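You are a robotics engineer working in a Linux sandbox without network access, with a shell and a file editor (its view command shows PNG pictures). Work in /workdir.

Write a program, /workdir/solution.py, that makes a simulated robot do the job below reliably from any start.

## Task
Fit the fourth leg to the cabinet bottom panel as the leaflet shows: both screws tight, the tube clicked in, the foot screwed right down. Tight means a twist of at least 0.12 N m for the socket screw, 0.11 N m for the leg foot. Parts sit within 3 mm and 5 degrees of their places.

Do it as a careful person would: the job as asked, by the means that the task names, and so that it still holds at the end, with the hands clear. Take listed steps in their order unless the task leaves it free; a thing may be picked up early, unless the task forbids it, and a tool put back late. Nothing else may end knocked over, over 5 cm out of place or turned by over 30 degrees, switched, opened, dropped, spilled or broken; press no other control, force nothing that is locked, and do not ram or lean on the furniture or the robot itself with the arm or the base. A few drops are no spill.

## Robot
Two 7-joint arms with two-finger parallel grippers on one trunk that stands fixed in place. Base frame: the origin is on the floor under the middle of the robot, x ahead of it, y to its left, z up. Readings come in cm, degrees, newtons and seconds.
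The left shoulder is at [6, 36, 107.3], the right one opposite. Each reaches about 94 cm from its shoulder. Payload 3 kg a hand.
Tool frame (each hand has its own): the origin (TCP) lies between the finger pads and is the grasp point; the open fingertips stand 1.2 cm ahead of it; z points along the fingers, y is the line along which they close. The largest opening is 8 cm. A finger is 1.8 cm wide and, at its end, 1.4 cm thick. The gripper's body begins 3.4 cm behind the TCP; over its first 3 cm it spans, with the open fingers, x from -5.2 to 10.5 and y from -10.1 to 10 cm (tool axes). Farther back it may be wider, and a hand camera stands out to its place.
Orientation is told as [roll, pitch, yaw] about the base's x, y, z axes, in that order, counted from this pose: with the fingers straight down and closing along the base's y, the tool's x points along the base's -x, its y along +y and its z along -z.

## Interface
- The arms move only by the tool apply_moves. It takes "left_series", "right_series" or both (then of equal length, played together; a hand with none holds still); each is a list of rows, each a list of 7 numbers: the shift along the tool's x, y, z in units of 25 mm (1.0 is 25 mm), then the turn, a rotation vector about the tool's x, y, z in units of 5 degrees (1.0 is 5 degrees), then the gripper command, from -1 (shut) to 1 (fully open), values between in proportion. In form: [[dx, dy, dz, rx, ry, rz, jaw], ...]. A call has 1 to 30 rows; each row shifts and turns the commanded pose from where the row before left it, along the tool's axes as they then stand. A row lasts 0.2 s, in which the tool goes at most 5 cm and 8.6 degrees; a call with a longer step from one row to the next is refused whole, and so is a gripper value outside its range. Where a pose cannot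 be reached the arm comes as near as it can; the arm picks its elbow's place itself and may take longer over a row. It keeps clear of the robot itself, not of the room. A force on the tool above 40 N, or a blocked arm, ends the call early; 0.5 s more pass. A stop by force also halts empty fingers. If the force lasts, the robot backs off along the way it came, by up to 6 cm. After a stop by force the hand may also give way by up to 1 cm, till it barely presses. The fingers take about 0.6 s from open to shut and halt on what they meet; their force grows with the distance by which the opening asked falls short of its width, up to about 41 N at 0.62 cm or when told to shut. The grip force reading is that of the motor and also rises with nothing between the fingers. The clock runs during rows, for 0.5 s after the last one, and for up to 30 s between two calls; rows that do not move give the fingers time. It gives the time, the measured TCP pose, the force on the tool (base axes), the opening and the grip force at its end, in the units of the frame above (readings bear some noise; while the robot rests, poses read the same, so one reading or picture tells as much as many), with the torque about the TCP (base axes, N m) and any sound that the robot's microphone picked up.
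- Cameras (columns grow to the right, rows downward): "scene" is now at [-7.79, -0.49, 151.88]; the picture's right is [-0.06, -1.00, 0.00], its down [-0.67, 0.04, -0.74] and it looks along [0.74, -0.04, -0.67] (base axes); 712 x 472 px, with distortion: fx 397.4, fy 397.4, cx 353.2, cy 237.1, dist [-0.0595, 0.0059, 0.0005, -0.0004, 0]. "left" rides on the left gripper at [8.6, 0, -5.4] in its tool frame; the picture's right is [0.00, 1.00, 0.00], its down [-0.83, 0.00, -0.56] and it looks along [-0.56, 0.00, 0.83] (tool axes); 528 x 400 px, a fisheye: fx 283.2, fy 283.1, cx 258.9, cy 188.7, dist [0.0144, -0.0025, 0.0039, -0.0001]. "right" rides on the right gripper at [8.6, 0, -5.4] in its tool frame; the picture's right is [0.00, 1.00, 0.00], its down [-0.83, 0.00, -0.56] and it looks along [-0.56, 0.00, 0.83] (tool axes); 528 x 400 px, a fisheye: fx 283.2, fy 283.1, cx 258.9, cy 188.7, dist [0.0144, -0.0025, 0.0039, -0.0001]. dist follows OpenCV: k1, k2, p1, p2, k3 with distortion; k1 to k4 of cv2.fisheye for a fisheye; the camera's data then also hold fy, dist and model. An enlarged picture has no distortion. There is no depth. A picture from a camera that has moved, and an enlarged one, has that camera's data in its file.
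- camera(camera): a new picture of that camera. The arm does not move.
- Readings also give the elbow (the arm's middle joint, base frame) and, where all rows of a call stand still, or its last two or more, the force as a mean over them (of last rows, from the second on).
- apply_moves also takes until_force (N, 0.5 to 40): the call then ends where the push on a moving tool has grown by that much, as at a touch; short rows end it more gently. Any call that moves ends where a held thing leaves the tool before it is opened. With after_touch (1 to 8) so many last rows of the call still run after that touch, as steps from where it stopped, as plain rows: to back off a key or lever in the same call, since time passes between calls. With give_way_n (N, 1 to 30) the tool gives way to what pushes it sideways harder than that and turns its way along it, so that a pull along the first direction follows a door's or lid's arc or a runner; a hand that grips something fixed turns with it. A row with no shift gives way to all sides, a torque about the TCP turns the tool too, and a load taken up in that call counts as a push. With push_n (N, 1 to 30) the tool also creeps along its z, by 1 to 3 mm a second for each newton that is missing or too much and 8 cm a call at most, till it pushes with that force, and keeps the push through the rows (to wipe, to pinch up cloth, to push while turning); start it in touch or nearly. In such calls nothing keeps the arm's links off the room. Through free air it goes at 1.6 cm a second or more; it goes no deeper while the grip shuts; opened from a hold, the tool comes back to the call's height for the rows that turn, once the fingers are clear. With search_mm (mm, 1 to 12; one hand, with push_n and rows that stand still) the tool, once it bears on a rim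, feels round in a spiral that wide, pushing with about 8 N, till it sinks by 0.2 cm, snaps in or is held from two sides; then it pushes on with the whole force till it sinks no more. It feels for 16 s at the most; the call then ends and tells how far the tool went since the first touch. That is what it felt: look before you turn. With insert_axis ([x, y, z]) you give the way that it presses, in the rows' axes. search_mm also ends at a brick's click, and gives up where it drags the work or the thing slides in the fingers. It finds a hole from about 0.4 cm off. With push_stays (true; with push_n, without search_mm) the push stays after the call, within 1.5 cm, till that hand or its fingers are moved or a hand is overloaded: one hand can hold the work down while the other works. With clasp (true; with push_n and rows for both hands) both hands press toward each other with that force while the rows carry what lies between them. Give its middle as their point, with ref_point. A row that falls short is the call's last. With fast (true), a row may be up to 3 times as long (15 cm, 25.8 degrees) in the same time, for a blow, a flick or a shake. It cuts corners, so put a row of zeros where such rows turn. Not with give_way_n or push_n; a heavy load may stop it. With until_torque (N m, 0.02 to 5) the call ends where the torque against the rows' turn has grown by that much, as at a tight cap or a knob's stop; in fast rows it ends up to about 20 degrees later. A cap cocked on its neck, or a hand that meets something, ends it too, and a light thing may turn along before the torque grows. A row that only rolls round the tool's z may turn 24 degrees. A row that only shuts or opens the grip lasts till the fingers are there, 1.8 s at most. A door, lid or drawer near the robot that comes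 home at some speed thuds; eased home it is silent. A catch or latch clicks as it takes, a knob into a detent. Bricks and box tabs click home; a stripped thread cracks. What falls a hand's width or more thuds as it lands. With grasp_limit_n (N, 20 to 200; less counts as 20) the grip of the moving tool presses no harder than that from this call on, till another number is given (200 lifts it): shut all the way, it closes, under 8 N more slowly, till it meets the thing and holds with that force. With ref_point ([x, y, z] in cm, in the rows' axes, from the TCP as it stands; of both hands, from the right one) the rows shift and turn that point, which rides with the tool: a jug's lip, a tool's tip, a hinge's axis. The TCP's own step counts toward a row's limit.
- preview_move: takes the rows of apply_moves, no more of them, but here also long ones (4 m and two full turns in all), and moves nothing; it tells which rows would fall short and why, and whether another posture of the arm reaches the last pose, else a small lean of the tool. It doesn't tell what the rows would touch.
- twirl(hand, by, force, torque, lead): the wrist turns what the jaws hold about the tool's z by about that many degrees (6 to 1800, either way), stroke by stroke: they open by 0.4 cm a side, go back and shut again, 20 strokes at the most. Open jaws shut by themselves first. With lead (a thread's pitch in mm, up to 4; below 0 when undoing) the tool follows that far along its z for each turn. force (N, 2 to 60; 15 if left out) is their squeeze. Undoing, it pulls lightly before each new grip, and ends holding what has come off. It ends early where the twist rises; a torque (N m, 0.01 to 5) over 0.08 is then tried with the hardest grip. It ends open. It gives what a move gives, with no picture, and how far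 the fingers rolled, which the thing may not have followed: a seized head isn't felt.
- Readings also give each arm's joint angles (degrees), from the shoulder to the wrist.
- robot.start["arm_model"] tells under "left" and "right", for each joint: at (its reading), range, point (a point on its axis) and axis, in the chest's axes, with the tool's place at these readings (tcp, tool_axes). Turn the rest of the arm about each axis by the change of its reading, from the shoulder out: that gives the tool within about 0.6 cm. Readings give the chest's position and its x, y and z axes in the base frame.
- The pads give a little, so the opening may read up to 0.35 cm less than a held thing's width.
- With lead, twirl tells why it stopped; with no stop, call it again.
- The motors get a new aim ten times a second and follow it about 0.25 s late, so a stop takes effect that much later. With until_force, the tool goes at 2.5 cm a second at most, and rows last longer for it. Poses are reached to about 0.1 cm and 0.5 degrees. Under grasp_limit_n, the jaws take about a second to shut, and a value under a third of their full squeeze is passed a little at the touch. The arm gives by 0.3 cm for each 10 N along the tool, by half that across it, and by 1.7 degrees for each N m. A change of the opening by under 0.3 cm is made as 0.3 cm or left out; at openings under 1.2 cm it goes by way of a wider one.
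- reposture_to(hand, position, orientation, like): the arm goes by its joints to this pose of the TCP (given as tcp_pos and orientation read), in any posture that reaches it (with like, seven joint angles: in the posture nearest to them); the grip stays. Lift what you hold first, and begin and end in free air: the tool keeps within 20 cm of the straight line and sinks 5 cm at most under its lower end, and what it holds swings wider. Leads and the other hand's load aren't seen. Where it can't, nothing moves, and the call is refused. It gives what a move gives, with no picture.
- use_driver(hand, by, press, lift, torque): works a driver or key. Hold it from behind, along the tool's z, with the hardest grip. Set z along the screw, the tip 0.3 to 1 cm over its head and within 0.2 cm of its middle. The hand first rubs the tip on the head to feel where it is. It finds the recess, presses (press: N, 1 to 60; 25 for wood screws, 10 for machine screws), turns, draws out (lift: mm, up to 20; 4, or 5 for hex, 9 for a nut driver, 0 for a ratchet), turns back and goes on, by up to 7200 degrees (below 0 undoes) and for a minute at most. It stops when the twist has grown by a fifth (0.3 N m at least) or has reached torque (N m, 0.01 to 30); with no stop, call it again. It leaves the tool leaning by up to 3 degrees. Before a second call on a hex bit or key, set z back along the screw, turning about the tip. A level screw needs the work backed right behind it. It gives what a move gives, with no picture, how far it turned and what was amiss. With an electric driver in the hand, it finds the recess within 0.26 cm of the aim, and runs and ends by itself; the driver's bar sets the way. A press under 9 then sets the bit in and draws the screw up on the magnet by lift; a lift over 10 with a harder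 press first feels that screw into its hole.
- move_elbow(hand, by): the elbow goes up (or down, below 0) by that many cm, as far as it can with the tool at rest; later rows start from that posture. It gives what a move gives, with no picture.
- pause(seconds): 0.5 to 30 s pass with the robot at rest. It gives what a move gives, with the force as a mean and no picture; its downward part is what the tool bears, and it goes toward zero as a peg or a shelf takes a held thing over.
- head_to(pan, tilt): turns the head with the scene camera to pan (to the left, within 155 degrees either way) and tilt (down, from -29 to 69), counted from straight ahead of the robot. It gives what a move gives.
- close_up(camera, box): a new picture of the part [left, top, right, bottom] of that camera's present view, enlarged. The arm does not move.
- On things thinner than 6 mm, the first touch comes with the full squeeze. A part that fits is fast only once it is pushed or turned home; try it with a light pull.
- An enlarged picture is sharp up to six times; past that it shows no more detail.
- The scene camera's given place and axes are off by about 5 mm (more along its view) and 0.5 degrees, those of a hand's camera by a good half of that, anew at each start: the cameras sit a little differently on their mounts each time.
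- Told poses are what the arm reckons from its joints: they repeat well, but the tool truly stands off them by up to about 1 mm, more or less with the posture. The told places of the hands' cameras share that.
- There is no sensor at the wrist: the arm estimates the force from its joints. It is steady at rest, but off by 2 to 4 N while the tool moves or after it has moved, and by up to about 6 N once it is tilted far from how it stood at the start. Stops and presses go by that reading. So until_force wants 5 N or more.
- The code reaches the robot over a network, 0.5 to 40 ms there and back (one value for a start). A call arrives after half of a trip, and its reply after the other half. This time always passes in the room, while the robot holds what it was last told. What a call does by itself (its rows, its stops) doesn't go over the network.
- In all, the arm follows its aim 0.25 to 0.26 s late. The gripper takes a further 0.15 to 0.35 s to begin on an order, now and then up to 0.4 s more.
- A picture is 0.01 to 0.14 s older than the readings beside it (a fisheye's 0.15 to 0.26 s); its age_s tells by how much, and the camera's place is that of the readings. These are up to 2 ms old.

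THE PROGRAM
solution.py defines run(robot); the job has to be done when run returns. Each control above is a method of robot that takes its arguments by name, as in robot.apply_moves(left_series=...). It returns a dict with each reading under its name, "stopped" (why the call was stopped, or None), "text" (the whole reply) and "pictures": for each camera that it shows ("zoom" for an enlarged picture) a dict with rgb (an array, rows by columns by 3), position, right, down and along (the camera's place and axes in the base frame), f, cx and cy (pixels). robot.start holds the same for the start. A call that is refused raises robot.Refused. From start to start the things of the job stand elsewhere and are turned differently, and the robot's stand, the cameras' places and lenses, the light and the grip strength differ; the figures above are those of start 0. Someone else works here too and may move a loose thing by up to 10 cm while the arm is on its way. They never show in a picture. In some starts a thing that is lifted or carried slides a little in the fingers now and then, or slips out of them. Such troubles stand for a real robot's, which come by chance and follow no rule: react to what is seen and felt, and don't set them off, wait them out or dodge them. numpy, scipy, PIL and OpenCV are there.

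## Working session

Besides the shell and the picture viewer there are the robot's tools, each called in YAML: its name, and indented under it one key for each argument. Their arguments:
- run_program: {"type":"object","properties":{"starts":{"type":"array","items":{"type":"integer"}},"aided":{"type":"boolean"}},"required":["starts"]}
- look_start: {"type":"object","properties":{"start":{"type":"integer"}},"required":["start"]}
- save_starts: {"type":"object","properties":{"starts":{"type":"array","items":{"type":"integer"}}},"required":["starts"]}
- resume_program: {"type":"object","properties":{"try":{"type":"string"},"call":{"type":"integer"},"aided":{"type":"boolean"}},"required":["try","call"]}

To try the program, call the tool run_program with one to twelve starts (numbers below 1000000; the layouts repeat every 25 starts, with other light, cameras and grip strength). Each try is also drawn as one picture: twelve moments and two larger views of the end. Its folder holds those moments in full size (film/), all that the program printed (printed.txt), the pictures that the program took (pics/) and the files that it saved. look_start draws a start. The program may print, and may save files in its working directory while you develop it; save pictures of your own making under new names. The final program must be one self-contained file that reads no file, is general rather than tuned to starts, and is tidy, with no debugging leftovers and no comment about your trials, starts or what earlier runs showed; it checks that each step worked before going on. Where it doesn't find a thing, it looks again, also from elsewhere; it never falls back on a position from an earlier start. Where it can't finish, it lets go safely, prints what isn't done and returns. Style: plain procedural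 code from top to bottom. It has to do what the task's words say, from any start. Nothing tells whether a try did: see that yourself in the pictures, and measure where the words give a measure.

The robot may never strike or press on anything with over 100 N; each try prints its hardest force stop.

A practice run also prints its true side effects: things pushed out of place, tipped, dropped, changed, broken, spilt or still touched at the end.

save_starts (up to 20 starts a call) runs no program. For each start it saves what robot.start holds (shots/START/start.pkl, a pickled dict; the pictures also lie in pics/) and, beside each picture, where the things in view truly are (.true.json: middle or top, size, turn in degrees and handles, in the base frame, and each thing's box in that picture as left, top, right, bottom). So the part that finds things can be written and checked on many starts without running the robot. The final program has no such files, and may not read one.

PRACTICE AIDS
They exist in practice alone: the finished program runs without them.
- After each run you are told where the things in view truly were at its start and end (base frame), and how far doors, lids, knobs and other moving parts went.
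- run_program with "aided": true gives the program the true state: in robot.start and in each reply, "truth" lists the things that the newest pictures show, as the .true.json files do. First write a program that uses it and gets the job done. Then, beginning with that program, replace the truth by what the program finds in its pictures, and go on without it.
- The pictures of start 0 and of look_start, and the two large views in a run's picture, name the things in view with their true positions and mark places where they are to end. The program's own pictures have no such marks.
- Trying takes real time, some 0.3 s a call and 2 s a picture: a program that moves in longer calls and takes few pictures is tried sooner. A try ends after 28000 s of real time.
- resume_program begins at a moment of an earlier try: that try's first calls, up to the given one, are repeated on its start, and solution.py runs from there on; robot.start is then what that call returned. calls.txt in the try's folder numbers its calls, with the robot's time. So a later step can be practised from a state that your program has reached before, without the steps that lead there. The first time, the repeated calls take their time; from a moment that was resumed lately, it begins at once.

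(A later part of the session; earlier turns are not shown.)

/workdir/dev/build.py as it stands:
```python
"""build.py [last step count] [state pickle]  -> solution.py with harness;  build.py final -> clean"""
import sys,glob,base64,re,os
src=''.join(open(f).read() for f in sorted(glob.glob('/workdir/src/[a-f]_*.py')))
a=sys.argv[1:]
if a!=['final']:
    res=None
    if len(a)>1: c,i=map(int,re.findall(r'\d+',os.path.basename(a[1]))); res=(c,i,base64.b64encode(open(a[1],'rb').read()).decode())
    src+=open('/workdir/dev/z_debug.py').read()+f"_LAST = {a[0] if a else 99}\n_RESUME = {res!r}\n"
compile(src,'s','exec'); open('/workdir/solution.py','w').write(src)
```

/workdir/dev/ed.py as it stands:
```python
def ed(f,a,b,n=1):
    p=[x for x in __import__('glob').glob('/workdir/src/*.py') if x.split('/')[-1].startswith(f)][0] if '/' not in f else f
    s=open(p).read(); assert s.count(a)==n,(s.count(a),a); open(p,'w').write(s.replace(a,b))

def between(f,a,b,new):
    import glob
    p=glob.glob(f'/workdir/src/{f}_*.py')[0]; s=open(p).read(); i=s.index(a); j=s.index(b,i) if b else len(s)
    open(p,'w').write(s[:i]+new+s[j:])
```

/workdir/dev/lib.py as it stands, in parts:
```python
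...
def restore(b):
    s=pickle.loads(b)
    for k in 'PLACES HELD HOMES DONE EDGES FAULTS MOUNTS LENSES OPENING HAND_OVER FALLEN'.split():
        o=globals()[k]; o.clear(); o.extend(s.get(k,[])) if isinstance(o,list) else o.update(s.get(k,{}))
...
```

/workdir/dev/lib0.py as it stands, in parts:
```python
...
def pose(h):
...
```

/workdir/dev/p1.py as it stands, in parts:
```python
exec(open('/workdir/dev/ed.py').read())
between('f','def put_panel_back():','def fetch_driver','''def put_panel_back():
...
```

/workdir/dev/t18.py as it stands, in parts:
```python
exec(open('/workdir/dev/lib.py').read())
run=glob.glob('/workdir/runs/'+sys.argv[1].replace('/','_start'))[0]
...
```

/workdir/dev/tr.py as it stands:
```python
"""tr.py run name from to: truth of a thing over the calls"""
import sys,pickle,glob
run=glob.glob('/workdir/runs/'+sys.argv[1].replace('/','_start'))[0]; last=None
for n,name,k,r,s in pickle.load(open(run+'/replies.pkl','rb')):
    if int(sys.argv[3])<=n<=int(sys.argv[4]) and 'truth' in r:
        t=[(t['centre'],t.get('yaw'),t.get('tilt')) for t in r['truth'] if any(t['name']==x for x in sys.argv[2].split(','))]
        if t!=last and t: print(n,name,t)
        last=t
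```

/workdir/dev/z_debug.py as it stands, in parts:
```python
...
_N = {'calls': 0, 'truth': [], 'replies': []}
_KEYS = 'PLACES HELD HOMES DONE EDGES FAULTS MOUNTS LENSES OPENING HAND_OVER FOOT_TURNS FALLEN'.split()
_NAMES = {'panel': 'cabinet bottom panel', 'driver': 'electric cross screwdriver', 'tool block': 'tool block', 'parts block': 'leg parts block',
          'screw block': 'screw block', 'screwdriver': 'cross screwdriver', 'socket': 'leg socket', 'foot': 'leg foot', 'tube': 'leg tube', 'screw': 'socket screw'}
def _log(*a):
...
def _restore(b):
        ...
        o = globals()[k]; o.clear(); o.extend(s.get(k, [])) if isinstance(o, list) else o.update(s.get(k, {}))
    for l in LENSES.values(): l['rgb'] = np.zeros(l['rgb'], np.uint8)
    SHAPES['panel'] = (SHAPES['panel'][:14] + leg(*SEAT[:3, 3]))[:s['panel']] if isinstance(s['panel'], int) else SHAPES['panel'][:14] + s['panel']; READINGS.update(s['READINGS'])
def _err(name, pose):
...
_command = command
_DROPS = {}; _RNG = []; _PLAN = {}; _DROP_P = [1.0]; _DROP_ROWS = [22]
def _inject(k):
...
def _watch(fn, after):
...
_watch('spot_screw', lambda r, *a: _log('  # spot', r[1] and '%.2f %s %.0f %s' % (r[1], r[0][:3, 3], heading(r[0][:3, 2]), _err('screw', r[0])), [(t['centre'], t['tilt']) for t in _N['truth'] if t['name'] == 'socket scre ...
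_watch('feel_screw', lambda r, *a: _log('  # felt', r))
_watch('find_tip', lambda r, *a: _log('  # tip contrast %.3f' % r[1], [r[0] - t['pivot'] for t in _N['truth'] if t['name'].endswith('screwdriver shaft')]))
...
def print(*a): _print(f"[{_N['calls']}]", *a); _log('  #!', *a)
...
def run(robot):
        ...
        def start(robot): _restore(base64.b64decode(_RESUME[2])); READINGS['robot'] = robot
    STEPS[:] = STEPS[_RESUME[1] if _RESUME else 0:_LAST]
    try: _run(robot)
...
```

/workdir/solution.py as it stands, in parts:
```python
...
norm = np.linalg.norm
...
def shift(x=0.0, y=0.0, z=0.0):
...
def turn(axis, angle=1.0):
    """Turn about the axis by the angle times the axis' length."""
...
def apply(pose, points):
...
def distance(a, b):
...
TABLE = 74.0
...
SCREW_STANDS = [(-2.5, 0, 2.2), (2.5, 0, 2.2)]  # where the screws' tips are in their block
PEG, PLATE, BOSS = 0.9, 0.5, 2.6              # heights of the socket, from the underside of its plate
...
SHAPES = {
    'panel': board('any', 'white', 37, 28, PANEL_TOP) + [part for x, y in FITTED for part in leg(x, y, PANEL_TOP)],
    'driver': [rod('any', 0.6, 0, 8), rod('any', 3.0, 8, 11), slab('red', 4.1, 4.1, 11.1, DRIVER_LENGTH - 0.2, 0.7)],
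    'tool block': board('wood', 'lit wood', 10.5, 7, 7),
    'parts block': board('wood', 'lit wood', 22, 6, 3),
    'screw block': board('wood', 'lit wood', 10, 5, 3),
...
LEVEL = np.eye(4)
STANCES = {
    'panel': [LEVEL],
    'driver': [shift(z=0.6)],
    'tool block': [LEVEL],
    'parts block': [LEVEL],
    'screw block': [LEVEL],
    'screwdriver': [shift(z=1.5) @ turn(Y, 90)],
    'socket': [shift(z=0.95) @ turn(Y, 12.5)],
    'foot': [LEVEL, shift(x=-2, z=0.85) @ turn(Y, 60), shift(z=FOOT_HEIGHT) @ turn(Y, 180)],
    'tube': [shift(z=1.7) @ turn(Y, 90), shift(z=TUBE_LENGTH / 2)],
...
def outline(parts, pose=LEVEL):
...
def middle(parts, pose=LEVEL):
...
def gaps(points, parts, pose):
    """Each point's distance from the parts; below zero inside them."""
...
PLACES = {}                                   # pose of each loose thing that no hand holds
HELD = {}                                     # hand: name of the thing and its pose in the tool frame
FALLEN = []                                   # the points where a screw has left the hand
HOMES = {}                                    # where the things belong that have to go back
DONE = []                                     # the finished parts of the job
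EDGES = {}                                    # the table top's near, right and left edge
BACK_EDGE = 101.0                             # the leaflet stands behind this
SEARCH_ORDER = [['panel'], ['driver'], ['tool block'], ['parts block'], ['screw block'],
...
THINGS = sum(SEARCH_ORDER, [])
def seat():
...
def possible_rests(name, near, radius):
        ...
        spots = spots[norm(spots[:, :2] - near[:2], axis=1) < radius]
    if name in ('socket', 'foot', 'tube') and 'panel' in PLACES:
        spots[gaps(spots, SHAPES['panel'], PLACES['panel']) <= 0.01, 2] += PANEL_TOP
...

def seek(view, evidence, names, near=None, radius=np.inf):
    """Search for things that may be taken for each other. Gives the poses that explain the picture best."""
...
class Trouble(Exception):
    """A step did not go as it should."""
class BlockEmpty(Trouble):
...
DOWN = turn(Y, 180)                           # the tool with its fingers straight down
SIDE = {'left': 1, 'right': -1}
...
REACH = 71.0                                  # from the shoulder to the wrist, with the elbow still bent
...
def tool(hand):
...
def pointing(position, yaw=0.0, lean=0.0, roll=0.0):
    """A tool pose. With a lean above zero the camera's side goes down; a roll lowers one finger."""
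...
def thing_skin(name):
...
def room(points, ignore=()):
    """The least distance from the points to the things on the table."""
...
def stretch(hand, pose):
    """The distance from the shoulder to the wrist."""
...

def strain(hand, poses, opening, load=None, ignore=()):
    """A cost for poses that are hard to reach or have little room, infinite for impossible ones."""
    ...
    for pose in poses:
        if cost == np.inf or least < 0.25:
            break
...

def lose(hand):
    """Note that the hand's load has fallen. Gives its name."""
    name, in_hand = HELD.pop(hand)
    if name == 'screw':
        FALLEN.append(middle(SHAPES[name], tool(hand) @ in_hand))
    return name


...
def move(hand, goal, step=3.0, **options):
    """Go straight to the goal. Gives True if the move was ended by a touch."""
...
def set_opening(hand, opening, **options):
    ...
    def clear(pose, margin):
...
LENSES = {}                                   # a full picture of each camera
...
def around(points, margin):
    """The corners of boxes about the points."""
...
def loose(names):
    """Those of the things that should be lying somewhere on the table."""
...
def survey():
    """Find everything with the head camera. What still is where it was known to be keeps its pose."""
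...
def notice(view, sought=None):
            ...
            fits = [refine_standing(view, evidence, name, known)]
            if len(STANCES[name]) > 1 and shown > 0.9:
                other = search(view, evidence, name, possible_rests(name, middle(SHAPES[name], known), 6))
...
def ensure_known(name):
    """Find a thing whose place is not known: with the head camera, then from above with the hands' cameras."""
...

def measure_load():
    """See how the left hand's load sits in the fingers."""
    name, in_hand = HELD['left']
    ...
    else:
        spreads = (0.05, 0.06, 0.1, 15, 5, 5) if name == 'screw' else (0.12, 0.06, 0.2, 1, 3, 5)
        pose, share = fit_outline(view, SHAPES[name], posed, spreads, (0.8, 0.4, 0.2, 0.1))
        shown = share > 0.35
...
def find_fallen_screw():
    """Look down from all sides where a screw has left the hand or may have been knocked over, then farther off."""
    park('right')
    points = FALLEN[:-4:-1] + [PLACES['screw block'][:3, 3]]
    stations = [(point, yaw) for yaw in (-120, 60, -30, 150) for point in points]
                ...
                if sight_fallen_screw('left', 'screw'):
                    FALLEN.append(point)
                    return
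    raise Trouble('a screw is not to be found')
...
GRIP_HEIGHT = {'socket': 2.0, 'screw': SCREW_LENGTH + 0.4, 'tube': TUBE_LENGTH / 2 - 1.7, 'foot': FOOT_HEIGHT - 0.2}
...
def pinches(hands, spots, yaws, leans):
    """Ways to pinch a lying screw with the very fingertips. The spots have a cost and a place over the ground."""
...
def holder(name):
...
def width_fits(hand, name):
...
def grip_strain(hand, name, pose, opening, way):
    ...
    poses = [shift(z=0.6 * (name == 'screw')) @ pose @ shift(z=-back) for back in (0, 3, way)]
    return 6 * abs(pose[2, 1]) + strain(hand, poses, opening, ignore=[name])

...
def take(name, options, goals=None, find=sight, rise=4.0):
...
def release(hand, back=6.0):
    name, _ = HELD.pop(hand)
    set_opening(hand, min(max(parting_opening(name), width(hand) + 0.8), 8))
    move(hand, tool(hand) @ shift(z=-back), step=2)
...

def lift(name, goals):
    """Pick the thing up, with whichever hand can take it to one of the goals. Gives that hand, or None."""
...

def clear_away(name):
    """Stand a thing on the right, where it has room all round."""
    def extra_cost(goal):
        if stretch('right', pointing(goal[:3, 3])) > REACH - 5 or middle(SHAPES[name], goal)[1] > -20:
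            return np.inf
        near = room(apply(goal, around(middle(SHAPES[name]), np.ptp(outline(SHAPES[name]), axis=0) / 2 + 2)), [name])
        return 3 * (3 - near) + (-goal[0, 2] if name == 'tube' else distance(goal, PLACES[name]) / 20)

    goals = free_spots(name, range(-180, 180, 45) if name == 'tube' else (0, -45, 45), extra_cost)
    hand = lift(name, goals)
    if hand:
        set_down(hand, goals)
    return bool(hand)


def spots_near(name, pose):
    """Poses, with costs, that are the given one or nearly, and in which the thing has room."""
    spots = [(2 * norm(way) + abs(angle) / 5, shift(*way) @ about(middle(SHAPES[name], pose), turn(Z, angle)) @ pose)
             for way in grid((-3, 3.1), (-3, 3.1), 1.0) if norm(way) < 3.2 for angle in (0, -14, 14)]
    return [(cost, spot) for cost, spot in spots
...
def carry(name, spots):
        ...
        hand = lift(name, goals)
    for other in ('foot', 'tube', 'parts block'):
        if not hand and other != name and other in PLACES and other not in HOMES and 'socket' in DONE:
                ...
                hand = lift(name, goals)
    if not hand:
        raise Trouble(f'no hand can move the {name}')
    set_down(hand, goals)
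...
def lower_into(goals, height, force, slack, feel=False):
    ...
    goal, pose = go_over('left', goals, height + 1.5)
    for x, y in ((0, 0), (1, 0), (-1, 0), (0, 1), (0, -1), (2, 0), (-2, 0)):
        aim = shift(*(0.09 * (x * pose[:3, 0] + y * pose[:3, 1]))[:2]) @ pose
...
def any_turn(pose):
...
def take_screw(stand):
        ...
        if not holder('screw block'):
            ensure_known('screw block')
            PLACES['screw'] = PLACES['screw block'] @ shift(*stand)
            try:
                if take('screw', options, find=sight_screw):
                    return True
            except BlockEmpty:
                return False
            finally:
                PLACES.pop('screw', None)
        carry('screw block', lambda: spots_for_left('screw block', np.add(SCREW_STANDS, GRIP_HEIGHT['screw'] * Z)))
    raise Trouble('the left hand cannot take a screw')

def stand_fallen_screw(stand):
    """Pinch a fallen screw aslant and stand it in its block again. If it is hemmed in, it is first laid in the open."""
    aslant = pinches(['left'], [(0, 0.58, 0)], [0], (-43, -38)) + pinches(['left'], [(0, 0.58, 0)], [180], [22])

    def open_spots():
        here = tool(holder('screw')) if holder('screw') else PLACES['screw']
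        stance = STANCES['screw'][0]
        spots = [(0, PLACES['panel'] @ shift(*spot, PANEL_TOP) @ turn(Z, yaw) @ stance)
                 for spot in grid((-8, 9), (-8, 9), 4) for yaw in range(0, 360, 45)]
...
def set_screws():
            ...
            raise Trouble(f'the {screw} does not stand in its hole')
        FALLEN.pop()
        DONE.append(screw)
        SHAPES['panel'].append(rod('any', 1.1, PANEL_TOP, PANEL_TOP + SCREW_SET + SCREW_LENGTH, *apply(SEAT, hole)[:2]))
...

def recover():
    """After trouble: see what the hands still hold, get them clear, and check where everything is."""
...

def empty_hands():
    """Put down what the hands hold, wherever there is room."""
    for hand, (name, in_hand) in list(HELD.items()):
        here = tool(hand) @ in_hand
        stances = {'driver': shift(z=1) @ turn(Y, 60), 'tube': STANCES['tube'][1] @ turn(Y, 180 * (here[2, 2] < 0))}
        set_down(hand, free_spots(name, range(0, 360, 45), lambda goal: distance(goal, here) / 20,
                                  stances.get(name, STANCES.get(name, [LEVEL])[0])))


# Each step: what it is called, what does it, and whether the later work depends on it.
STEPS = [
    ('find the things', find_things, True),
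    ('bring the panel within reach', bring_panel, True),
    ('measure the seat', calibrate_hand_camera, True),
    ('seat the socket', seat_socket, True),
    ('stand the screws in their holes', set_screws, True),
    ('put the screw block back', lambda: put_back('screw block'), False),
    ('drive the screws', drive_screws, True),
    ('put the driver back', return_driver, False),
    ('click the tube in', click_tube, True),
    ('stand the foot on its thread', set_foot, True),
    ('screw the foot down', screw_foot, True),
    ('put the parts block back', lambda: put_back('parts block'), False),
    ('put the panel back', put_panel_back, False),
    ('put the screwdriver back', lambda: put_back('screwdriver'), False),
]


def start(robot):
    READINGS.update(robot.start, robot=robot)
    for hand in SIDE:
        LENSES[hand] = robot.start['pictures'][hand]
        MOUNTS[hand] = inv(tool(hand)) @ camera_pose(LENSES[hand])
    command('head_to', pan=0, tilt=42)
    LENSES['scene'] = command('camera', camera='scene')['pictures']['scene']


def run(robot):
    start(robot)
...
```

```bash
cd /workdir; cat > dev/e15.py <<'EOF'
exec(open('/workdir/dev/ed.py').read())
ed('b', "FALLEN = []                                   # the points where a screw has left the hand\n",
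        "LET_GO = {name: [] for name in SHAPES}        # for each thing, the points where it has left a hand\n")
ed('b', "DONE = []                                     # the finished parts of the job\n",
        "DONE = []                                     # the finished parts of the job\nTROUBLES = []                                 # what has gone wrong in the present step\n")
ed('a', "    'socket': [shift(z=0.95) @ turn(Y, 12.5)],\n", "    'socket': [shift(z=0.95) @ turn(Y, 12.5), shift(z=PEG)],\n")
between('b', "    if name in ('socket', 'foot', 'tube') and 'panel' in PLACES:", "def seek(", '''    supports = ['panel'] * (name in ('foot', 'tube')) + ['panel', 'parts block'] * bool(LET_GO[name])
    grounds = spots.copy()
    for support in set(supports) & set(PLACES) - {name}:
        board_part = SHAPES[support][0]
        grounds[gaps(spots, [board_part], PLACES[support]) <= 0.01, 2] += 2 * board_part['half'][2]
    rests = [(stance, grounds) for stance in STANCES[name]]
    if name == 'socket' and 'parts block' in PLACES:
        off_block = gaps(spots, SHAPES['parts block'], PLACES['parts block'])
        in_holes = [(LEVEL, spots[off_block < 1] + 3 * Z)]
        if not LET_GO[name]:
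            return in_holes + [(STANCES[name][0], grounds[off_block > 4])]
        if 'panel' in PLACES:
            in_holes.append((LEVEL, grounds[norm(grounds - seat()[:3, 3], axis=1) < 1.5]))
        return in_holes + rests
    return rests


''')
ed('c', '''def lose(hand):
    """Note that the hand's load has fallen. Gives its name."""
    name, in_hand = HELD.pop(hand)
    if name == 'screw':
        FALLEN.append(middle(SHAPES[name], tool(hand) @ in_hand))
    return name
''', '''def lose(hand):
    """Note that the load has left the hand. Gives its name."""
    name, in_hand = HELD.pop(hand)
    LET_GO[name].append(middle(SHAPES[name], tool(hand) @ in_hand))
    return name
''')
ed('c', '''def strain(hand, poses, opening, load=None, ignore=()):''', '''def repeats():
    """How often the latest trouble has come in the present step."""
    return TROUBLES.count(TROUBLES[-1]) if TROUBLES else 0


def strain(hand, poses, opening, load=None, ignore=(), needed=0.25):''')
ed('c', "least < 0.25", "least < needed", 2)
ed('d', "    points = FALLEN[:-4:-1] + [", "    points = LET_GO['screw'][:-4:-1] + [")
ed('d', "                    FALLEN.append(point)\n", "                    LET_GO['screw'].append(point)\n")
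ed('d', "            if len(STANCES[name]) > 1 and shown > 0.9:", "            if (name in ('foot', 'tube') or name in GRIP_HEIGHT and LET_GO[name]) and shown > 0.9:")
ed('d', "        spreads = (0.05, 0.06, 0.1, 15, 5, 5) if name == 'screw' else (0.12, 0.06, 0.2, 1, 3, 5)\n",
"""        spreads = (0.3, 0.06, 0.3, 1, 9, 7) if LET_GO[name] else (0.12, 0.06, 0.2, 1, 3, 5)
        spreads = (0.05, 0.06, 0.1, 15, 5, 5) if name == 'screw' else spreads
""")
ed('e', "    return 6 * abs(pose[2, 1]) + strain(hand, poses, opening, ignore=[name])", "    return 6 * abs(pose[2, 1]) + strain(hand, poses, opening, ignore=[name], needed=0.25 - 0.15 * repeats())")
ed('e', "    name, _ = HELD.pop(hand)\n    set_opening(hand, min(", "    name = lose(hand)\n    set_opening(hand, min(")
ed('e', "(2, 0), (-2, 0)):", "(2, 0), (-2, 0), (3, 0), (-3, 0)):")
ed('e', '''def lift(name, goals):''', '''def spots_for_screw_block():
    return spots_for_left('screw block', np.add(SCREW_STANDS, GRIP_HEIGHT['screw'] * Z))


def lift(name, goals):''')
between('e', 'def clear_away(name):', 'def spots_near', '''def clear_away(name):
    """Stand a thing on the right, where it has room all round. The screw block only makes room for a fallen screw."""
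    def extra_cost(goal):
        if stretch('right', pointing(goal[:3, 3])) > REACH - 5 or middle(SHAPES[name], goal)[1] > -20:
            return np.inf
        near = room(apply(goal, around(middle(SHAPES[name]), np.ptp(outline(SHAPES[name]), axis=0) / 2 + 2)), [name])
        return 3 * (3 - near) + (-goal[0, 2] if name == 'tube' else distance(goal, PLACES[name]) / 20)

    if name == 'screw block':
        goals = [(cost, goal) for cost, goal in spots_for_screw_block() if distance(goal, PLACES['screw']) > 12]
    else:
        goals = free_spots(name, range(-180, 180, 45) if name == 'tube' else (0, -45, 45), extra_cost)
    hand = lift(name, goals)
    if hand:
        set_down(hand, goals)
    return bool(hand)


''')
between('e', "    for other in ('foot', 'tube', 'parts block'):", "    if not hand:\n        raise Trouble(f'no hand", '''    others = ['screw block'] * (name == 'screw') + ['foot', 'tube'] + ['parts block'] * ('socket' in DONE)
    for other in others:
        if not hand and other != name and other in PLACES and (other == 'screw block' or other not in HOMES):
            hemmed = gaps(apply(PLACES[name], thing_skin(name)), SHAPES[other], PLACES[other]).min() < 4
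            if (hemmed or other == 'parts block' and name != 'screw') and clear_away(other):
                goals = spots()
                hand = lift(name, goals)
''')
ed('f', "        carry('screw block', lambda: spots_for_left('screw block', np.add(SCREW_STANDS, GRIP_HEIGHT['screw'] * Z)))\n", "        carry('screw block', spots_for_screw_block)\n")
ed('f', " + pinches(['left'], [(0, 0.58, 0)], [180], [22])", "")
ed('f', "        stance = STANCES['screw'][0]\n", "        stance = shift(z=0.5) @ STANCES['screw'][0]\n")
between('f', "    ensure_known('screw block')\n    if not holder('screw'):", "    measure_load()\n    lower_into(any_turn(sight_stand", '''    ensure_known('screw block')
    for _ in range(3):
        if not holder('screw'):
            find_fallen_screw()
            if take('screw', aslant, find=sight_fallen_screw):
                break
        carry('screw', open_spots)
    else:
        raise Trouble('the left hand cannot take the fallen screw')
''')
ed('f', "        FALLEN.pop()\n", "        LET_GO['screw'].pop()\n")
between('f', "def recover():", "# Each step: what", '''def empty_hands():
    """Put down what the hands hold, wherever there is room."""
    for hand, (name, in_hand) in list(HELD.items()):
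        here = tool(hand) @ in_hand
        stances = {'driver': shift(z=1) @ turn(Y, 60), 'screw': shift(z=3) @ DOWN @ in_hand,
                   'tube': STANCES['tube'][1] @ turn(Y, 180 * (here[2, 2] < 0))}
        set_down(hand, free_spots(name, range(0, 360, 45), lambda goal: distance(goal, here) / 20,
                                  stances.get(name, STANCES[name][0])))


def recover():
    """After trouble: see what the hands still hold, get them clear, and check where everything is."""
    for hand in SIDE:
        if hand in HELD and not width_fits(hand, HELD[hand][0]):
            lose(hand)
        if tool(hand)[2, 3] < TABLE + 20:
            move(hand, shift(z=5) @ tool(hand), step=1)
    survey()
    if repeats() == 2 and any(name in GRIP_HEIGHT for name, _ in HELD.values()):
        empty_hands()


def attempt(step):
    """Do a step; after trouble, try it again from what is then seen. Gives True if it is done."""
    TROUBLES.clear()
    while len(TROUBLES) < 16 and (repeats() < 4 or 'slipped' in TROUBLES[-1]):
        try:
            if TROUBLES:
                recover()
            step()
            return True
        except Trouble as trouble:
            TROUBLES.append(str(trouble))
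            print('Trouble:', trouble)
    return False


''')
ed('/workdir/dev/z_debug.py', 'FOOT_TURNS FALLEN', 'FOOT_TURNS LET_GO')
ed('/workdir/dev/z_debug.py', "    for l in LENSES.values(): l['rgb']", "    for n in SHAPES: LET_GO.setdefault(n, [])\n    if isinstance(s.get('FALLEN'), list): LET_GO['screw'] = s['FALLEN']\n    for l in LENSES.values(): l['rgb']")
ed('/workdir/dev/z_debug.py', "    STEPS[:] = STEPS[_RESUME[1] if _RESUME else 0:_LAST]", "    STEPS[:] = [s for i, s in enumerate(STEPS) if (_RESUME[1] if _RESUME else 0) <= i < _LAST and i not in _SKIP]")
ed('/workdir/dev/z_debug.py', "_DROPS = {};", "_SKIP = []; _DROPS = {};")
ed('/workdir/dev/z_debug.py', "_watch('feel_screw'", "_watch('survey', lambda r: [_log('  # after', _err(n, PLACES[n]) if n in PLACES else n + ' unknown', [(t['centre'], t.get('tilt')) for t in _N['truth'] if t['name'] == _NAMES[n]]) for n in loose(THINGS) if LET_GO[n]])\n_watch('feel_screw'")
ed('/workdir/dev/lib.py', 'HAND_OVER FALLEN', 'HAND_OVER LET_GO')
ed('/workdir/dev/lib.py', "    for l in LENSES.values(): l['rgb']", "    for n in SHAPES: LET_GO.setdefault(n, [])\n    for l in LENSES.values(): l['rgb']")
EOF
python3 dev/e15.py; grep -n FALLEN src/*; python3 dev/build.py 11; cat >> solution.py <<'EOF'
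_SKIP += [4, 5, 6, 7]
_DROPS.update(socket=2, tube=1, foot=2); _DROP_P[0] = 0.9; _DROP_ROWS[0] = 22
EOF
```

```text
(no output)
```

run_program:
  starts: [138,139,140,141,142,143]
  aided: true

```text
start 138: the program ran to its end; ended at 291 s after 250 calls; force stops 0; side effects: lg foot on the floor; picture: runs/041_start138/film.png
truly, at the start (base frame, cm): cabinet bottom panel middle [83.8, 24.2, 80.1], turned -80.0 degrees; leg socket middle [64.3, -4.6, 77.8], turned -100.0 degrees; socket screw middle [76.7, -1.3, 77.2], turned 78.0 degrees; socket screw middle [75.6, -6.2, 77.2], turned 78.0 degrees; leg tube middle [79.1, -28.4, 75.7], turned 25.0 degrees; leg foot middle [58.0, -13.0, 76.1], turned -63.0 degrees; cross screwdriver middle [62.1, 19.7, 75.5], turned -94.0 degrees; leg parts block middle [63.2, -10.5, 75.5], turned -100.0 degrees; electric cross screwdriver middle [89.4, -14.0, 89.9], turned -90.0 degrees; way bar (green end pushed in: it drives in; red: o middle [88.9, -14.0, 84.8], slid to 0.5 (shut -0.5, open 0.5); screw block middle [76.1, -3.7, 75.5], turned -102.0 degrees; electric cross screwdriver shaft middle [89.5, -14.0, 79.5], turned to 0.0 degrees (shut 0.0, open 360.0); tool block middle [89.5, -14.0, 77.5], turned -90.0 degrees
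truly, at the end (base frame, cm): cabinet bottom panel middle [83.8, 24.2, 80.1], turned -80.0 degrees; leg socket middle [77.2, 10.8, 76.7], turned -80.0 degrees; socket screw middle [76.7, -1.3, 77.2], turned 78.0 degrees; socket screw middle [75.6, -6.2, 77.2], turned 78.0 degrees; leg tube middle [77.2, 10.8, 80.2], turned -59.0 degrees; leg foot middle [30.0, -5.0, 1.9], turned -46.0 degrees
truly, parts that move: way bar (green end pushed in: it drives in; red: o slides from -5 (shut) to 5 (open) mm: 5 at the start, 5 to 5 on the way, 5 at the end; electric cross screwdriver shaft turns from 0 (shut) to 360 (open) degrees: 0 at the start, 0 to 0 on the way, 0 at the end
[40] Trouble: the socket slipped out of the left hand
[88] Trouble: the tube slipped out of the right hand
[159] Trouble: the foot is not where it was
[182] Trouble: the foot is not to be found
[204] Trouble: the foot is not to be found
[226] Trouble: the foot is not to be found
[248] Trouble: the foot is not to be found
[250] Not done: stand the foot on its thread; screw the foot down

start 139: the program ran to its end; ended at 495 s after 311 calls; force stops 0; side effects: none; picture: runs/041_start139/film.png
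truly, at the start (base frame, cm): cabinet bottom panel middle [83.7, 18.2, 80.1], turned -86.0 degrees; leg socket middle [62.0, -12.5, 77.8], turned -69.0 degrees; socket screw middle [78.3, -7.1, 77.2], turned 81.0 degrees; socket screw middle [77.4, -12.0, 77.2], turned 81.0 degrees; leg tube middle [76.6, -23.5, 75.7], turned -143.0 degrees; leg foot middle [64.1, -32.0, 76.0], turned 17.0 degrees; cross screwdriver middle [60.9, 20.4, 75.5], turned -86.0 degrees
truly, at the end (base frame, cm): cabinet bottom panel middle [81.9, 19.7, 80.1], turned -85.0 degrees; leg socket middle [74.0, 7.0, 76.7], turned -87.0 degrees; socket screw middle [78.3, -7.1, 77.2], turned 80.0 degrees; socket screw middle [77.5, -12.0, 77.2], turned 79.0 degrees; leg tube middle [74.0, 7.0, 80.2], turned 84.0 degrees; leg foot middle [74.0, 7.0, 84.2], turned 64.0 degrees
truly, parts that move: way bar (green end pushed in: it drives in; red: o slides from -5 (shut) to 5 (open) mm: 5 at the start, 5 to 5 on the way, 5 at the end; electric cross screwdriver shaft turns from 0 (shut) to 360 (open) degrees: 0 at the start, 0 to 0 on the way, 0 at the end
[53] Trouble: the socket slipped out of the left hand
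[74] Trouble: the socket slipped out of the left hand
[123] Trouble: the tube slipped out of the right hand
[208] Trouble: the foot slipped out of the left hand
[222] Trouble: the foot slipped out of the right hand
[311] The leg is fitted.

start 140: the program ran to its end; ended at 160 s after 134 calls; force stops 0; side effects: none; picture: runs/041_start140/film.png
truly, at the start (base frame, cm): cabinet bottom panel middle [82.0, 24.9, 80.1], turned 91.0 degrees; leg socket middle [68.9, -6.3, 77.8], turned -94.0 degrees; socket screw middle [79.7, -2.5, 77.2], turned 78.0 degrees; socket screw middle [78.7, -7.4, 77.2], turned 78.0 degrees; leg tube middle [80.7, -15.9, 77.7], turned 59.0 degrees; leg foot middle [72.9, -19.9, 75.8], turned -156.0 degrees; cross screwdriver middle [59.1, 30.1, 75.5], turned -92.0 degrees; leg parts block middle [68.4, -12.3, 75.5], turned -94.0 degrees; electric cross screwdriver middle [89.4, -14.0, 89.9], turned -90.0 degrees; way bar (green end pushed in: it drives in; red: o middle [88.9, -14.0, 84.8], slid to 0.5 (shut -0.5, open 0.5); screw block middle [79.2, -4.9, 75.5], turned -102.0 degrees
truly, at the end (base frame, cm): cabinet bottom panel middle [72.7, 31.4, 80.1], turned 92.0 degrees; leg socket middle [76.9, 38.1, 77.6], turned -64.0 degrees; socket screw middle [79.7, -2.5, 77.2], turned 78.0 degrees; socket screw middle [78.7, -7.4, 77.2], turned 78.0 degrees; leg tube middle [80.7, -15.9, 77.7], turned 59.0 degrees; leg foot middle [72.9, -19.9, 75.8], turned -156.0 degrees; cross screwdriver middle [66.1, 60.5, 75.5], turned -51.0 degrees
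truly, parts that move: way bar (green end pushed in: it drives in; red: o slides from -5 (shut) to 5 (open) mm: 5 at the start, 5 to 5 on the way, 5 at the end; electric cross screwdriver shaft turns from 0 (shut) to 360 (open) degrees: 0 at the start, 0 to 0 on the way, 0 at the end
[76] Trouble: the socket slipped out of the left hand
[100] Trouble: the socket slipped out of the left hand
[108] Trouble: the socket is not where it was
[116] Trouble: the socket is not where it was
[124] Trouble: the socket is not where it was
[132] Trouble: the socket is not where it was
[134] Not done: seat the socket; click the tube in; stand the foot on its thread; screw the foot down

start 141: the program ran to its end; ended at 276 s after 236 calls; force stops 0; side effects: lg tube on the floor; picture: runs/041_start141/film.png
truly, at the start (base frame, cm): cabinet bottom panel middle [84.4, 19.3, 80.1], turned 99.0 degrees; leg socket middle [64.8, -12.1, 77.8], turned -100.0 degrees; socket screw middle [80.6, -7.3, 77.2], turned 116.0 degrees; socket screw middle [82.8, -11.8, 77.2], turned 116.0 degrees; leg tube middle [80.5, -41.6, 75.7], turned 145.0 degrees; leg foot middle [69.4, -42.4, 76.0], turned 93.0 degrees; electric cross screwdriver middle [89.4, -24.0, 89.9], turned -90.0 degrees; cross screwdriver middle [61.8, 9.4, 75.5], turned -91.0 degrees; leg parts block middle [63.8, -18.1, 75.5], turned -100.0 degrees; way bar (green end pushed in: it drives in; red: o middle [88.9, -24.0, 84.8], slid to 0.5 (shut -0.5, open 0.5); electric cross screwdriver shaft middle [89.5, -24.0, 79.5], turned to 0.0 degrees (shut 0.0, open 360.0); tool block middle [89.5, -24.0, 77.5], turned -90.0 degrees; screw block middle [81.7, -9.6, 75.5], turned -64.0 degrees
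truly, at the end (base frame, cm): cabinet bottom panel middle [73.3, 30.7, 80.1], turned 99.0 degrees; leg socket middle [80.3, 44.0, 76.7], turned -81.0 degrees; socket screw middle [80.6, -7.3, 77.2], turned 116.0 degrees; socket screw middle [82.8, -11.8, 77.2], turned 116.0 degrees; leg tube middle [-3.2, 89.1, 1.7], turned -71.0 degrees; leg foot middle [69.4, -42.4, 76.0], turned 93.0 degrees; cross screwdriver middle [60.7, -42.3, 75.5], turned -94.0 degrees
truly, parts that move: way bar (green end pushed in: it drives in; red: o slides from -5 (shut) to 5 (open) mm: 5 at the start, 5 to 5 on the way, 5 at the end; electric cross screwdriver shaft turns from 0 (shut) to 360 (open) degrees: 0 at the start, 0 to 0 on the way, 0 at the end
[72] Trouble: the socket slipped out of the left hand
[120] Trouble: the tube slipped out of the right hand
[143] Trouble: the tube is not to be found
[165] Trouble: the tube is not to be found
[187] Trouble: the tube is not to be found
[194] Trouble: the tube is not where it was
[202] Trouble: the tube is not where it was
[210] Trouble: the tube is not where it was
[234] Trouble: the tube is not to be found
[236] Not done: click the tube in; stand the foot on its thread; screw the foot down

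start 142: the program ran to its end; ended at 118 s after 107 calls; force stops 0; side effects: none; picture: runs/041_start142/film.png
truly, at the start (base frame, cm): cabinet bottom panel middle [82.1, 17.5, 80.1], turned -97.0 degrees; leg socket middle [67.6, -19.6, 77.8], turned -103.0 degrees; socket screw middle [79.5, -11.2, 77.2], turned 100.0 degrees; socket screw middle [80.4, -16.1, 77.2], turned 100.0 degrees; leg tube middle [82.6, -31.1, 75.7], turned 169.0 degrees; leg foot middle [64.7, -39.2, 75.8], turned 25.0 degrees; cross screwdriver middle [61.6, 22.1, 75.5], turned -96.0 degrees; leg parts block middle [66.2, -25.4, 75.5], turned -103.0 degrees; electric cross screwdriver middle [89.4, -19.0, 89.9], turned -90.0 degrees; way bar (green end pushed in: it drives in; red: o middle [88.9, -19.0, 84.8], slid to 0.5 (shut -0.5, open 0.5); screw block middle [79.9, -13.7, 75.5], turned -80.0 degrees; electric cross screwdriver shaft middle [89.5, -19.0, 79.5], turned to 0.0 degrees (shut 0.0, open 360.0)
truly, at the end (base frame, cm): cabinet bottom panel middle [82.1, 17.5, 80.1], turned -97.0 degrees; leg socket middle [81.6, 19.6, 77.6], turned -121.0 degrees; socket screw middle [79.5, -11.2, 77.2], turned 100.0 degrees; socket screw middle [80.4, -16.1, 77.2], turned 100.0 degrees; leg tube middle [82.6, -31.1, 75.7], turned 169.0 degrees; leg foot middle [64.7, -39.2, 75.8], turned 25.0 degrees
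truly, parts that move: way bar (green end pushed in: it drives in; red: o slides from -5 (shut) to 5 (open) mm: 5 at the start, 5 to 5 on the way, 5 at the end; electric cross screwdriver shaft turns from 0 (shut) to 360 (open) degrees: 0 at the start, 0 to 0 on the way, 0 at the end
[49] Trouble: the socket slipped out of the left hand
[73] Trouble: the socket slipped out of the left hand
[81] Trouble: the socket is not where it was
[89] Trouble: the socket is not where it was
[97] Trouble: the socket is not where it was
[105] Trouble: the socket is not where it was
[107] Not done: seat the socket; click the tube in; stand the foot on its thread; screw the foot down

start 143: the program ran to its end; ended at 564 s after 335 calls; force stops 0; side effects: none; picture: runs/041_start143/film.png
truly, at the start (base frame, cm): cabinet bottom panel middle [84.0, 18.5, 80.1], turned -100.0 degrees; leg socket middle [62.2, -9.7, 77.8], turned -80.0 degrees; socket screw middle [74.6, -6.6, 77.2], turned 91.0 degrees; socket screw middle [74.7, -11.6, 77.2], turned 91.0 degrees; leg tube middle [72.5, -26.3, 75.7], turned -129.0 degrees; leg foot middle [66.2, -29.1, 76.0], turned 83.0 degrees; leg parts block middle [63.2, -15.6, 75.5], turned -80.0 degrees; cross screwdriver middle [60.2, 20.6, 75.5], turned -87.0 degrees; screw block middle [74.6, -9.1, 75.5], turned -89.0 degrees; electric cross screwdriver middle [89.4, -19.0, 89.9], turned -90.0 degrees; way bar (green end pushed in: it drives in; red: o middle [88.9, -19.0, 84.8], slid to 0.5 (shut -0.5, open 0.5)
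truly, at the end (base frame, cm): cabinet bottom panel middle [84.0, 18.5, 80.1], turned -100.0 degrees; leg socket middle [73.1, 8.2, 76.7], turned -102.0 degrees; socket screw middle [74.6, -6.6, 77.2], turned 92.0 degrees; socket screw middle [75.0, -11.4, 77.3], turned 93.0 degrees; leg tube middle [73.1, 8.2, 80.2], turned 15.0 degrees; leg foot middle [73.1, 8.2, 84.2], turned -123.0 degrees
truly, parts that move: way bar (green end pushed in: it drives in; red: o slides from -5 (shut) to 5 (open) mm: 5 at the start, 5 to 5 on the way, 5 at the end; electric cross screwdriver shaft turns from 0 (shut) to 360 (open) degrees: 0 at the start, 0 to 0 on the way, 0 at the end
[43] Trouble: the socket slipped out of the left hand
[92] Trouble: the tube slipped out of the right hand
[158] Trouble: the foot slipped out of the right hand
[174] Trouble: the foot slipped out of the right hand
[209] Trouble: no hand can move the foot
[227] Trouble: the foot slipped out of the right hand
[252] Trouble: the foot slipped out of the right hand
[335] The leg is fitted.
```

```bash
cd /workdir; for s in 138 139 140 141 142 143; do echo == $s; grep -B1 -A0 "INJECTED\|# after" runs/041_start$s/log.txt | grep "INJECTED\|# after" | sed -e 's/ F\[.*//; s/  */ /g; s/\([0-9]\) t\([0-9]*\) [a-z_>]*>\([a-z_]*>[a-z_]*>[a-z_]*\)/\1 t\2 \3/' | uniq | cut -c1-130 | head -14; done
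```

```text
== 138
40 t43 sight_seat>go_to_any>travel L [72.22 10.86 86.96] [ 0 0 -180]
 # after socket err [-0.28 0.67 0.05] tilt 0.0/0 yaw -1.7 [([69.3, 4.9, 75.7], 0)]
88 t100 fetch_tube>take>move R [ 77.78 -30.67 79.87] [ 0 -20 61]
 # after tube err [-0.32 1.13 0. ] tilt 90.0/90 yaw -85.5 [([79.2, -28.4, 75.7], 90)]
 # after []
== 139
53 t55 sight_seat>go_to_any>travel L [68.96 6.87 86.84] [ 0 0 -180]
 # after panel err [-0.31 0.16 -0.01] tilt 0.0/0 yaw 0.1 [([81.9, 19.7, 80.1], 0)]
 # after socket err [-0.39 0.19 0.05] tilt 0.0/0 yaw -0.7 [([66.0, 3.3, 75.7], 0)]
74 t79 show_load>go_to_any>travel L [79.79 18.75 79.87] [ 0 0 -150]
 # after panel err [-0.32 0.15 -0.01] tilt 0.0/0 yaw 0.0 [([81.9, 19.7, 80.1], 0)]
 # after socket err [-0.73 -0.05 0.05] tilt 0.0/0 yaw 2.7 [([76.7, 15.3, 77.6], 0)]
123 t135 hand_over>go>travel R [63.63 0.04 91.86] [ 1 46 -83]
 # after panel err [-0.32 0.18 -0.01] tilt 0.0/0 yaw 0.1 [([81.9, 19.7, 80.1], 0)]
 # after tube err [-0.39 0.25 0. ] tilt 90.0/90 yaw -87.1 [([57.0, 12.9, 75.7], 90)]
208 t255 sight_seat>go_to_any>travel L [75.22 2.04 90.91] [ 0 0 -75]
 # after panel err [-0.28 0.15 -0.01] tilt 0.0/0 yaw 0.0 [([81.9, 19.7, 80.1], 0)]
 # after foot err [-0.25 0.63 -0.03] tilt 60.0/60 yaw -16.7 [([69.2, -2.1, 75.9], 60)]
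222 t277 lift>take>move R [67.67 -2.52 80.76] [ 0 -15 34]
 # after panel err [-0.28 0.15 -0.01] tilt 0.0/0 yaw 0.0 [([81.9, 19.7, 80.1], 0)]
== 140
76 t91 seat_socket>go_over>travel L [81.4 43.72 80.3 ] [ 0 1 -164]
 # after panel err [ 0.27 -0.2 -0. ] tilt 0.0/0 yaw -0.2 [([72.7, 31.4, 80.1], 0)]
 # after socket err [-0.09 -0.38 0.05] tilt 0.0/0 yaw 2.7 [([78.3, 39.6, 77.6], 0)]
 # after screwdriver err [ 0.04 -0.1 0. ] tilt 90.0/0 yaw 0.9 [([66.1, 60.5, 75.5], 0)]
100 t118 seat_socket>go_over>travel L [79.91 41.98 86.27] [ 0 -1 -126]
 # after panel err [ 0.26 -0.19 -0. ] tilt 0.0/0 yaw -0.2 [([72.7, 31.4, 80.1], 0)]
 # after socket err [-0.02 -0.3 0.05] tilt 0.0/0 yaw 2.9 [([76.9, 38.1, 77.6], 0)]
 # after screwdriver err [ 0.04 -0.1 0. ] tilt 90.0/0 yaw 0.9 [([66.1, 60.5, 75.5], 0)]
 # after panel err [ 0.26 -0.19 -0. ] tilt 0.0/0 yaw -0.2 [([72.7, 31.4, 80.1], 0)]
 # after socket err [-0.12 -0.29 0.05] tilt 0.0/0 yaw 0.3 [([76.9, 38.1, 77.6], 0)]
 # after screwdriver err [ 0.04 -0.1 0. ] tilt 90.0/0 yaw 0.9 [([66.1, 60.5, 75.5], 0)]
 # after panel err [ 0.26 -0.19 -0. ] tilt 0.0/0 yaw -0.2 [([72.7, 31.4, 80.1], 0)]
 # after socket err [-0.11 -0.28 0.05] tilt 0.0/0 yaw 0.3 [([76.9, 38.1, 77.6], 0)]
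 # after screwdriver err [ 0.04 -0.1 0. ] tilt 90.0/0 yaw 0.9 [([66.1, 60.5, 75.5], 0)]
== 141
72 t98 sight_seat>go_to_any>travel L [76. 41.54 86.8 ] [ 0 0 -150]
 # after panel err [ 0.26 -0.05 0. ] tilt 0.0/0 yaw 0.4 [([73.3, 30.7, 80.1], 0)]
 # after socket err [ 1.1 -0.37 -0.85] tilt 0.0/0 yaw -2.5 [([76.4, 42.1, 77.6], 0)]
 # after screwdriver err [ 0.03 -0.66 0. ] tilt 90.0/0 yaw 0.1 [([60.7, -42.3, 75.5], 0)]
120 t150 hand_over>go>travel R [61.98 2.55 91.65] [ 0 -50 90]
 # after panel err [ 0.28 -0.07 0. ] tilt 0.0/0 yaw 0.4 [([73.3, 30.7, 80.1], 0)]
 # after screwdriver err [ 0.03 -0.66 0. ] tilt 90.0/0 yaw 0.1 [([60.7, -42.3, 75.5], 0)]
 # after tube unknown [([-2.8, 87.7, 1.7], 90)]
 # after panel err [ 0.28 -0.07 0. ] tilt 0.0/0 yaw 0.4 [([73.3, 30.7, 80.1], 0)]
 # after screwdriver err [ 0.03 -0.66 0. ] tilt 90.0/0 yaw 0.1 [([60.7, -42.3, 75.5], 0)]
 # after tube unknown [([-3.1, 88.6, 1.7], 90)]
 # after panel err [ 0.28 -0.07 0. ] tilt 0.0/0 yaw 0.4 [([73.3, 30.7, 80.1], 0)]
 # after screwdriver err [-0.14 -0.12 0. ] tilt 90.0/0 yaw -0.5 [([60.7, -42.3, 75.5], 0)]
 # after tube unknown [([-3.2, 89.1, 1.7], 90)]
== 142
49 t46 seat_socket>go_over>travel L [71.82 6.7 80.55] [ 0 14 158]
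 # after socket err [-0.17 0.36 -0.85] tilt 0.0/0 yaw -3.9 [([74.6, 4.9, 77.6], 0)]
73 t73 seat_socket>go_over>travel L [75.8 12.11 83.25] [ 0 0 -75]
 # after socket err [-1.07 0.48 0.05] tilt 0.0/0 yaw -2.9 [([81.6, 19.6, 77.6], 0)]
 # after socket err [-1.07 0.48 0.05] tilt 0.0/0 yaw -2.1 [([81.6, 19.6, 77.6], 0)]
 # after socket err [-1.04 0.46 0.05] tilt 0.0/0 yaw -3.6 [([81.6, 19.6, 77.6], 0)]
 # after socket err [-1.08 0.43 0.05] tilt 0.0/0 yaw -3.7 [([81.6, 19.6, 77.6], 0)]
== 143
 # after socket err [-1.2 0.55 0.98] tilt 12.5/0 yaw 14.5 [([62.3, -9.7, 77.8], 0)]
92 t115 hand_over>go>travel R [ 71.02 -17.77 83.32] [ 0 22 -18]
 # after tube err [-0.51 0.47 0. ] tilt 90.0/90 yaw 88.2 [([71.5, -21.8, 75.7], 90)]
 # after foot err [-0.56 0.76 -0.03] tilt 60.0/60 yaw -75.0 [([68.2, -28.9, 75.9], 60)]
174 t229 set_down>go_over>travel R [62.53 -4.49 83.9 ] [ 4 45 180]
 # after foot err [ 2.16 0.66 -0.62] tilt 60.0/87 yaw -85.3 [([68.1, -14.1, 76.5], 87)]
 # after []
 # after foot err [0.22 1.26 0.08] tilt 60.0/60 yaw -50.3 [([66.6, -14.4, 75.8], 60)]
 # after []
 # after foot err [-0.29 0.9 -0.03] tilt 60.0/60 yaw -61.2 [([67.0, -14.6, 75.9], 60)]
252 t360 set_down>go_over>travel R [62.21 -5.38 83.65] [ 0 30 171]
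 # after []
 # after foot err [-0.65 0.49 -0.03] tilt 60.0/60 yaw -67.6 [([62.3, -5.0, 75.9], 60)]
```

```bash
cd /workdir; python3 dev/tr.py 041/138 "leg foot" 0 170;  python3 dev/tr.py 041/138 "leg tube" 0 170; python3 dev/tr.py 041/141 "leg tube" 100 140; grep "# twist" runs/041_start139/log.txt | tr '\n' ' '; echo; grep "# twist" runs/041_start143/log.txt | tr '\n' ' '
```

```text
1 head_to [([58.0, -13.0, 76.1], -63.0, 5)]
150 apply_moves [([35.3, -8.1, 13.1], -119.0, 112)]
151 preview_move [([30.7, -7.1, 9.3], -65.0, 6)]
152 apply_moves [([30.0, -5.0, 1.9], -46.0, 60)]
1 head_to [([79.1, -28.4, 75.7], 25.0, 90)]
87 apply_moves [([79.1, -28.4, 75.7], 141.0, 90)]
88 apply_moves [([79.2, -28.4, 75.7], -29.0, 90)]
107 apply_moves [([79.2, -28.4, 75.7], 30.0, 90)]
108 apply_moves [([79.3, -28.3, 79.7], 33.0, 90)]
109 preview_move [([79.3, -28.3, 79.6], 30.0, 90)]
110 apply_moves [([61.8, 4.6, 93.6], -89.0, 55)]
111 apply_moves [([62.0, 4.6, 93.5], -89.0, 55)]
113 apply_moves [([62.0, 4.7, 93.5], -89.0, 55)]
114 apply_moves [([62.0, 4.6, 93.5], -89.0, 55)]
115 apply_moves [([62.0, 4.7, 93.5], -89.0, 55)]
117 apply_moves [([62.0, 4.6, 93.5], -89.0, 55)]
122 apply_moves [([77.2, 5.7, 86.0], -90.0, 1)]
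126 apply_moves [([82.8, 25.6, 82.1], -60.0, 1)]
127 pause [([82.8, 25.7, 82.1], -60.0, 0)]
130 apply_moves [([77.1, 10.9, 84.0], -60.0, 1)]
131 apply_moves [([77.2, 10.9, 82.6], -60.0, 1)]
132 apply_moves [([77.1, 10.9, 82.6], -59.0, 1)]
133 apply_moves [([77.2, 10.8, 81.9], -60.0, 2)]
134 apply_moves [([77.1, 10.8, 80.3], -60.0, 1)]
135 apply_moves [([77.2, 10.7, 80.2], -60.0, 1)]
136 apply_moves [([77.2, 10.8, 80.2], -59.0, 0)]
100 apply_moves [([80.5, -41.6, 75.7], 145.0, 90)]
117 apply_moves [([80.6, -41.5, 75.7], -172.0, 90)]
118 apply_moves [([80.6, -41.5, 79.7], -174.0, 90)]
120 apply_moves [([19.6, 19.7, 3.4], 66.0, 71)]
121 apply_moves [([9.3, 53.6, 1.7], 109.0, 90)]
122 preview_move [([9.1, 54.1, 1.7], 109.0, 90)]
123 apply_moves [([-2.7, 87.7, 1.7], -71.0, 90)]
124 close_up [([-2.8, 87.7, 1.7], -71.0, 90)]
125 close_up [([-3.1, 88.6, 1.7], -71.0, 90)]
126 preview_move [([-3.2, 89.0, 1.7], -71.0, 90)]
127 apply_moves [([-3.2, 89.1, 1.7], -71.0, 90)]
  # twist 14.0 -0.040 1395.8   # twist 14.0 0.050 1409.6   # twist 13.7 0.140 1423.0   # twist 7.0 0.080 1429.2   # twist 3.9 0.060 1432.2   # twist 2.5 0.160 1434.0   # twist 2.5 0.130 1435.9 
  # twist 14.0 0.060 1396.2   # twist 14.0 0.010 1409.8   # twist 13.6 0.060 1423.2   # twist 6.9 0.120 1429.9   # twist 3.5 0.080 1433.3   # twist 2.5 0.120 1435.2   # twist 2.5 0.140 1437.4   # twist 2.5 0.170 1439.3 
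```

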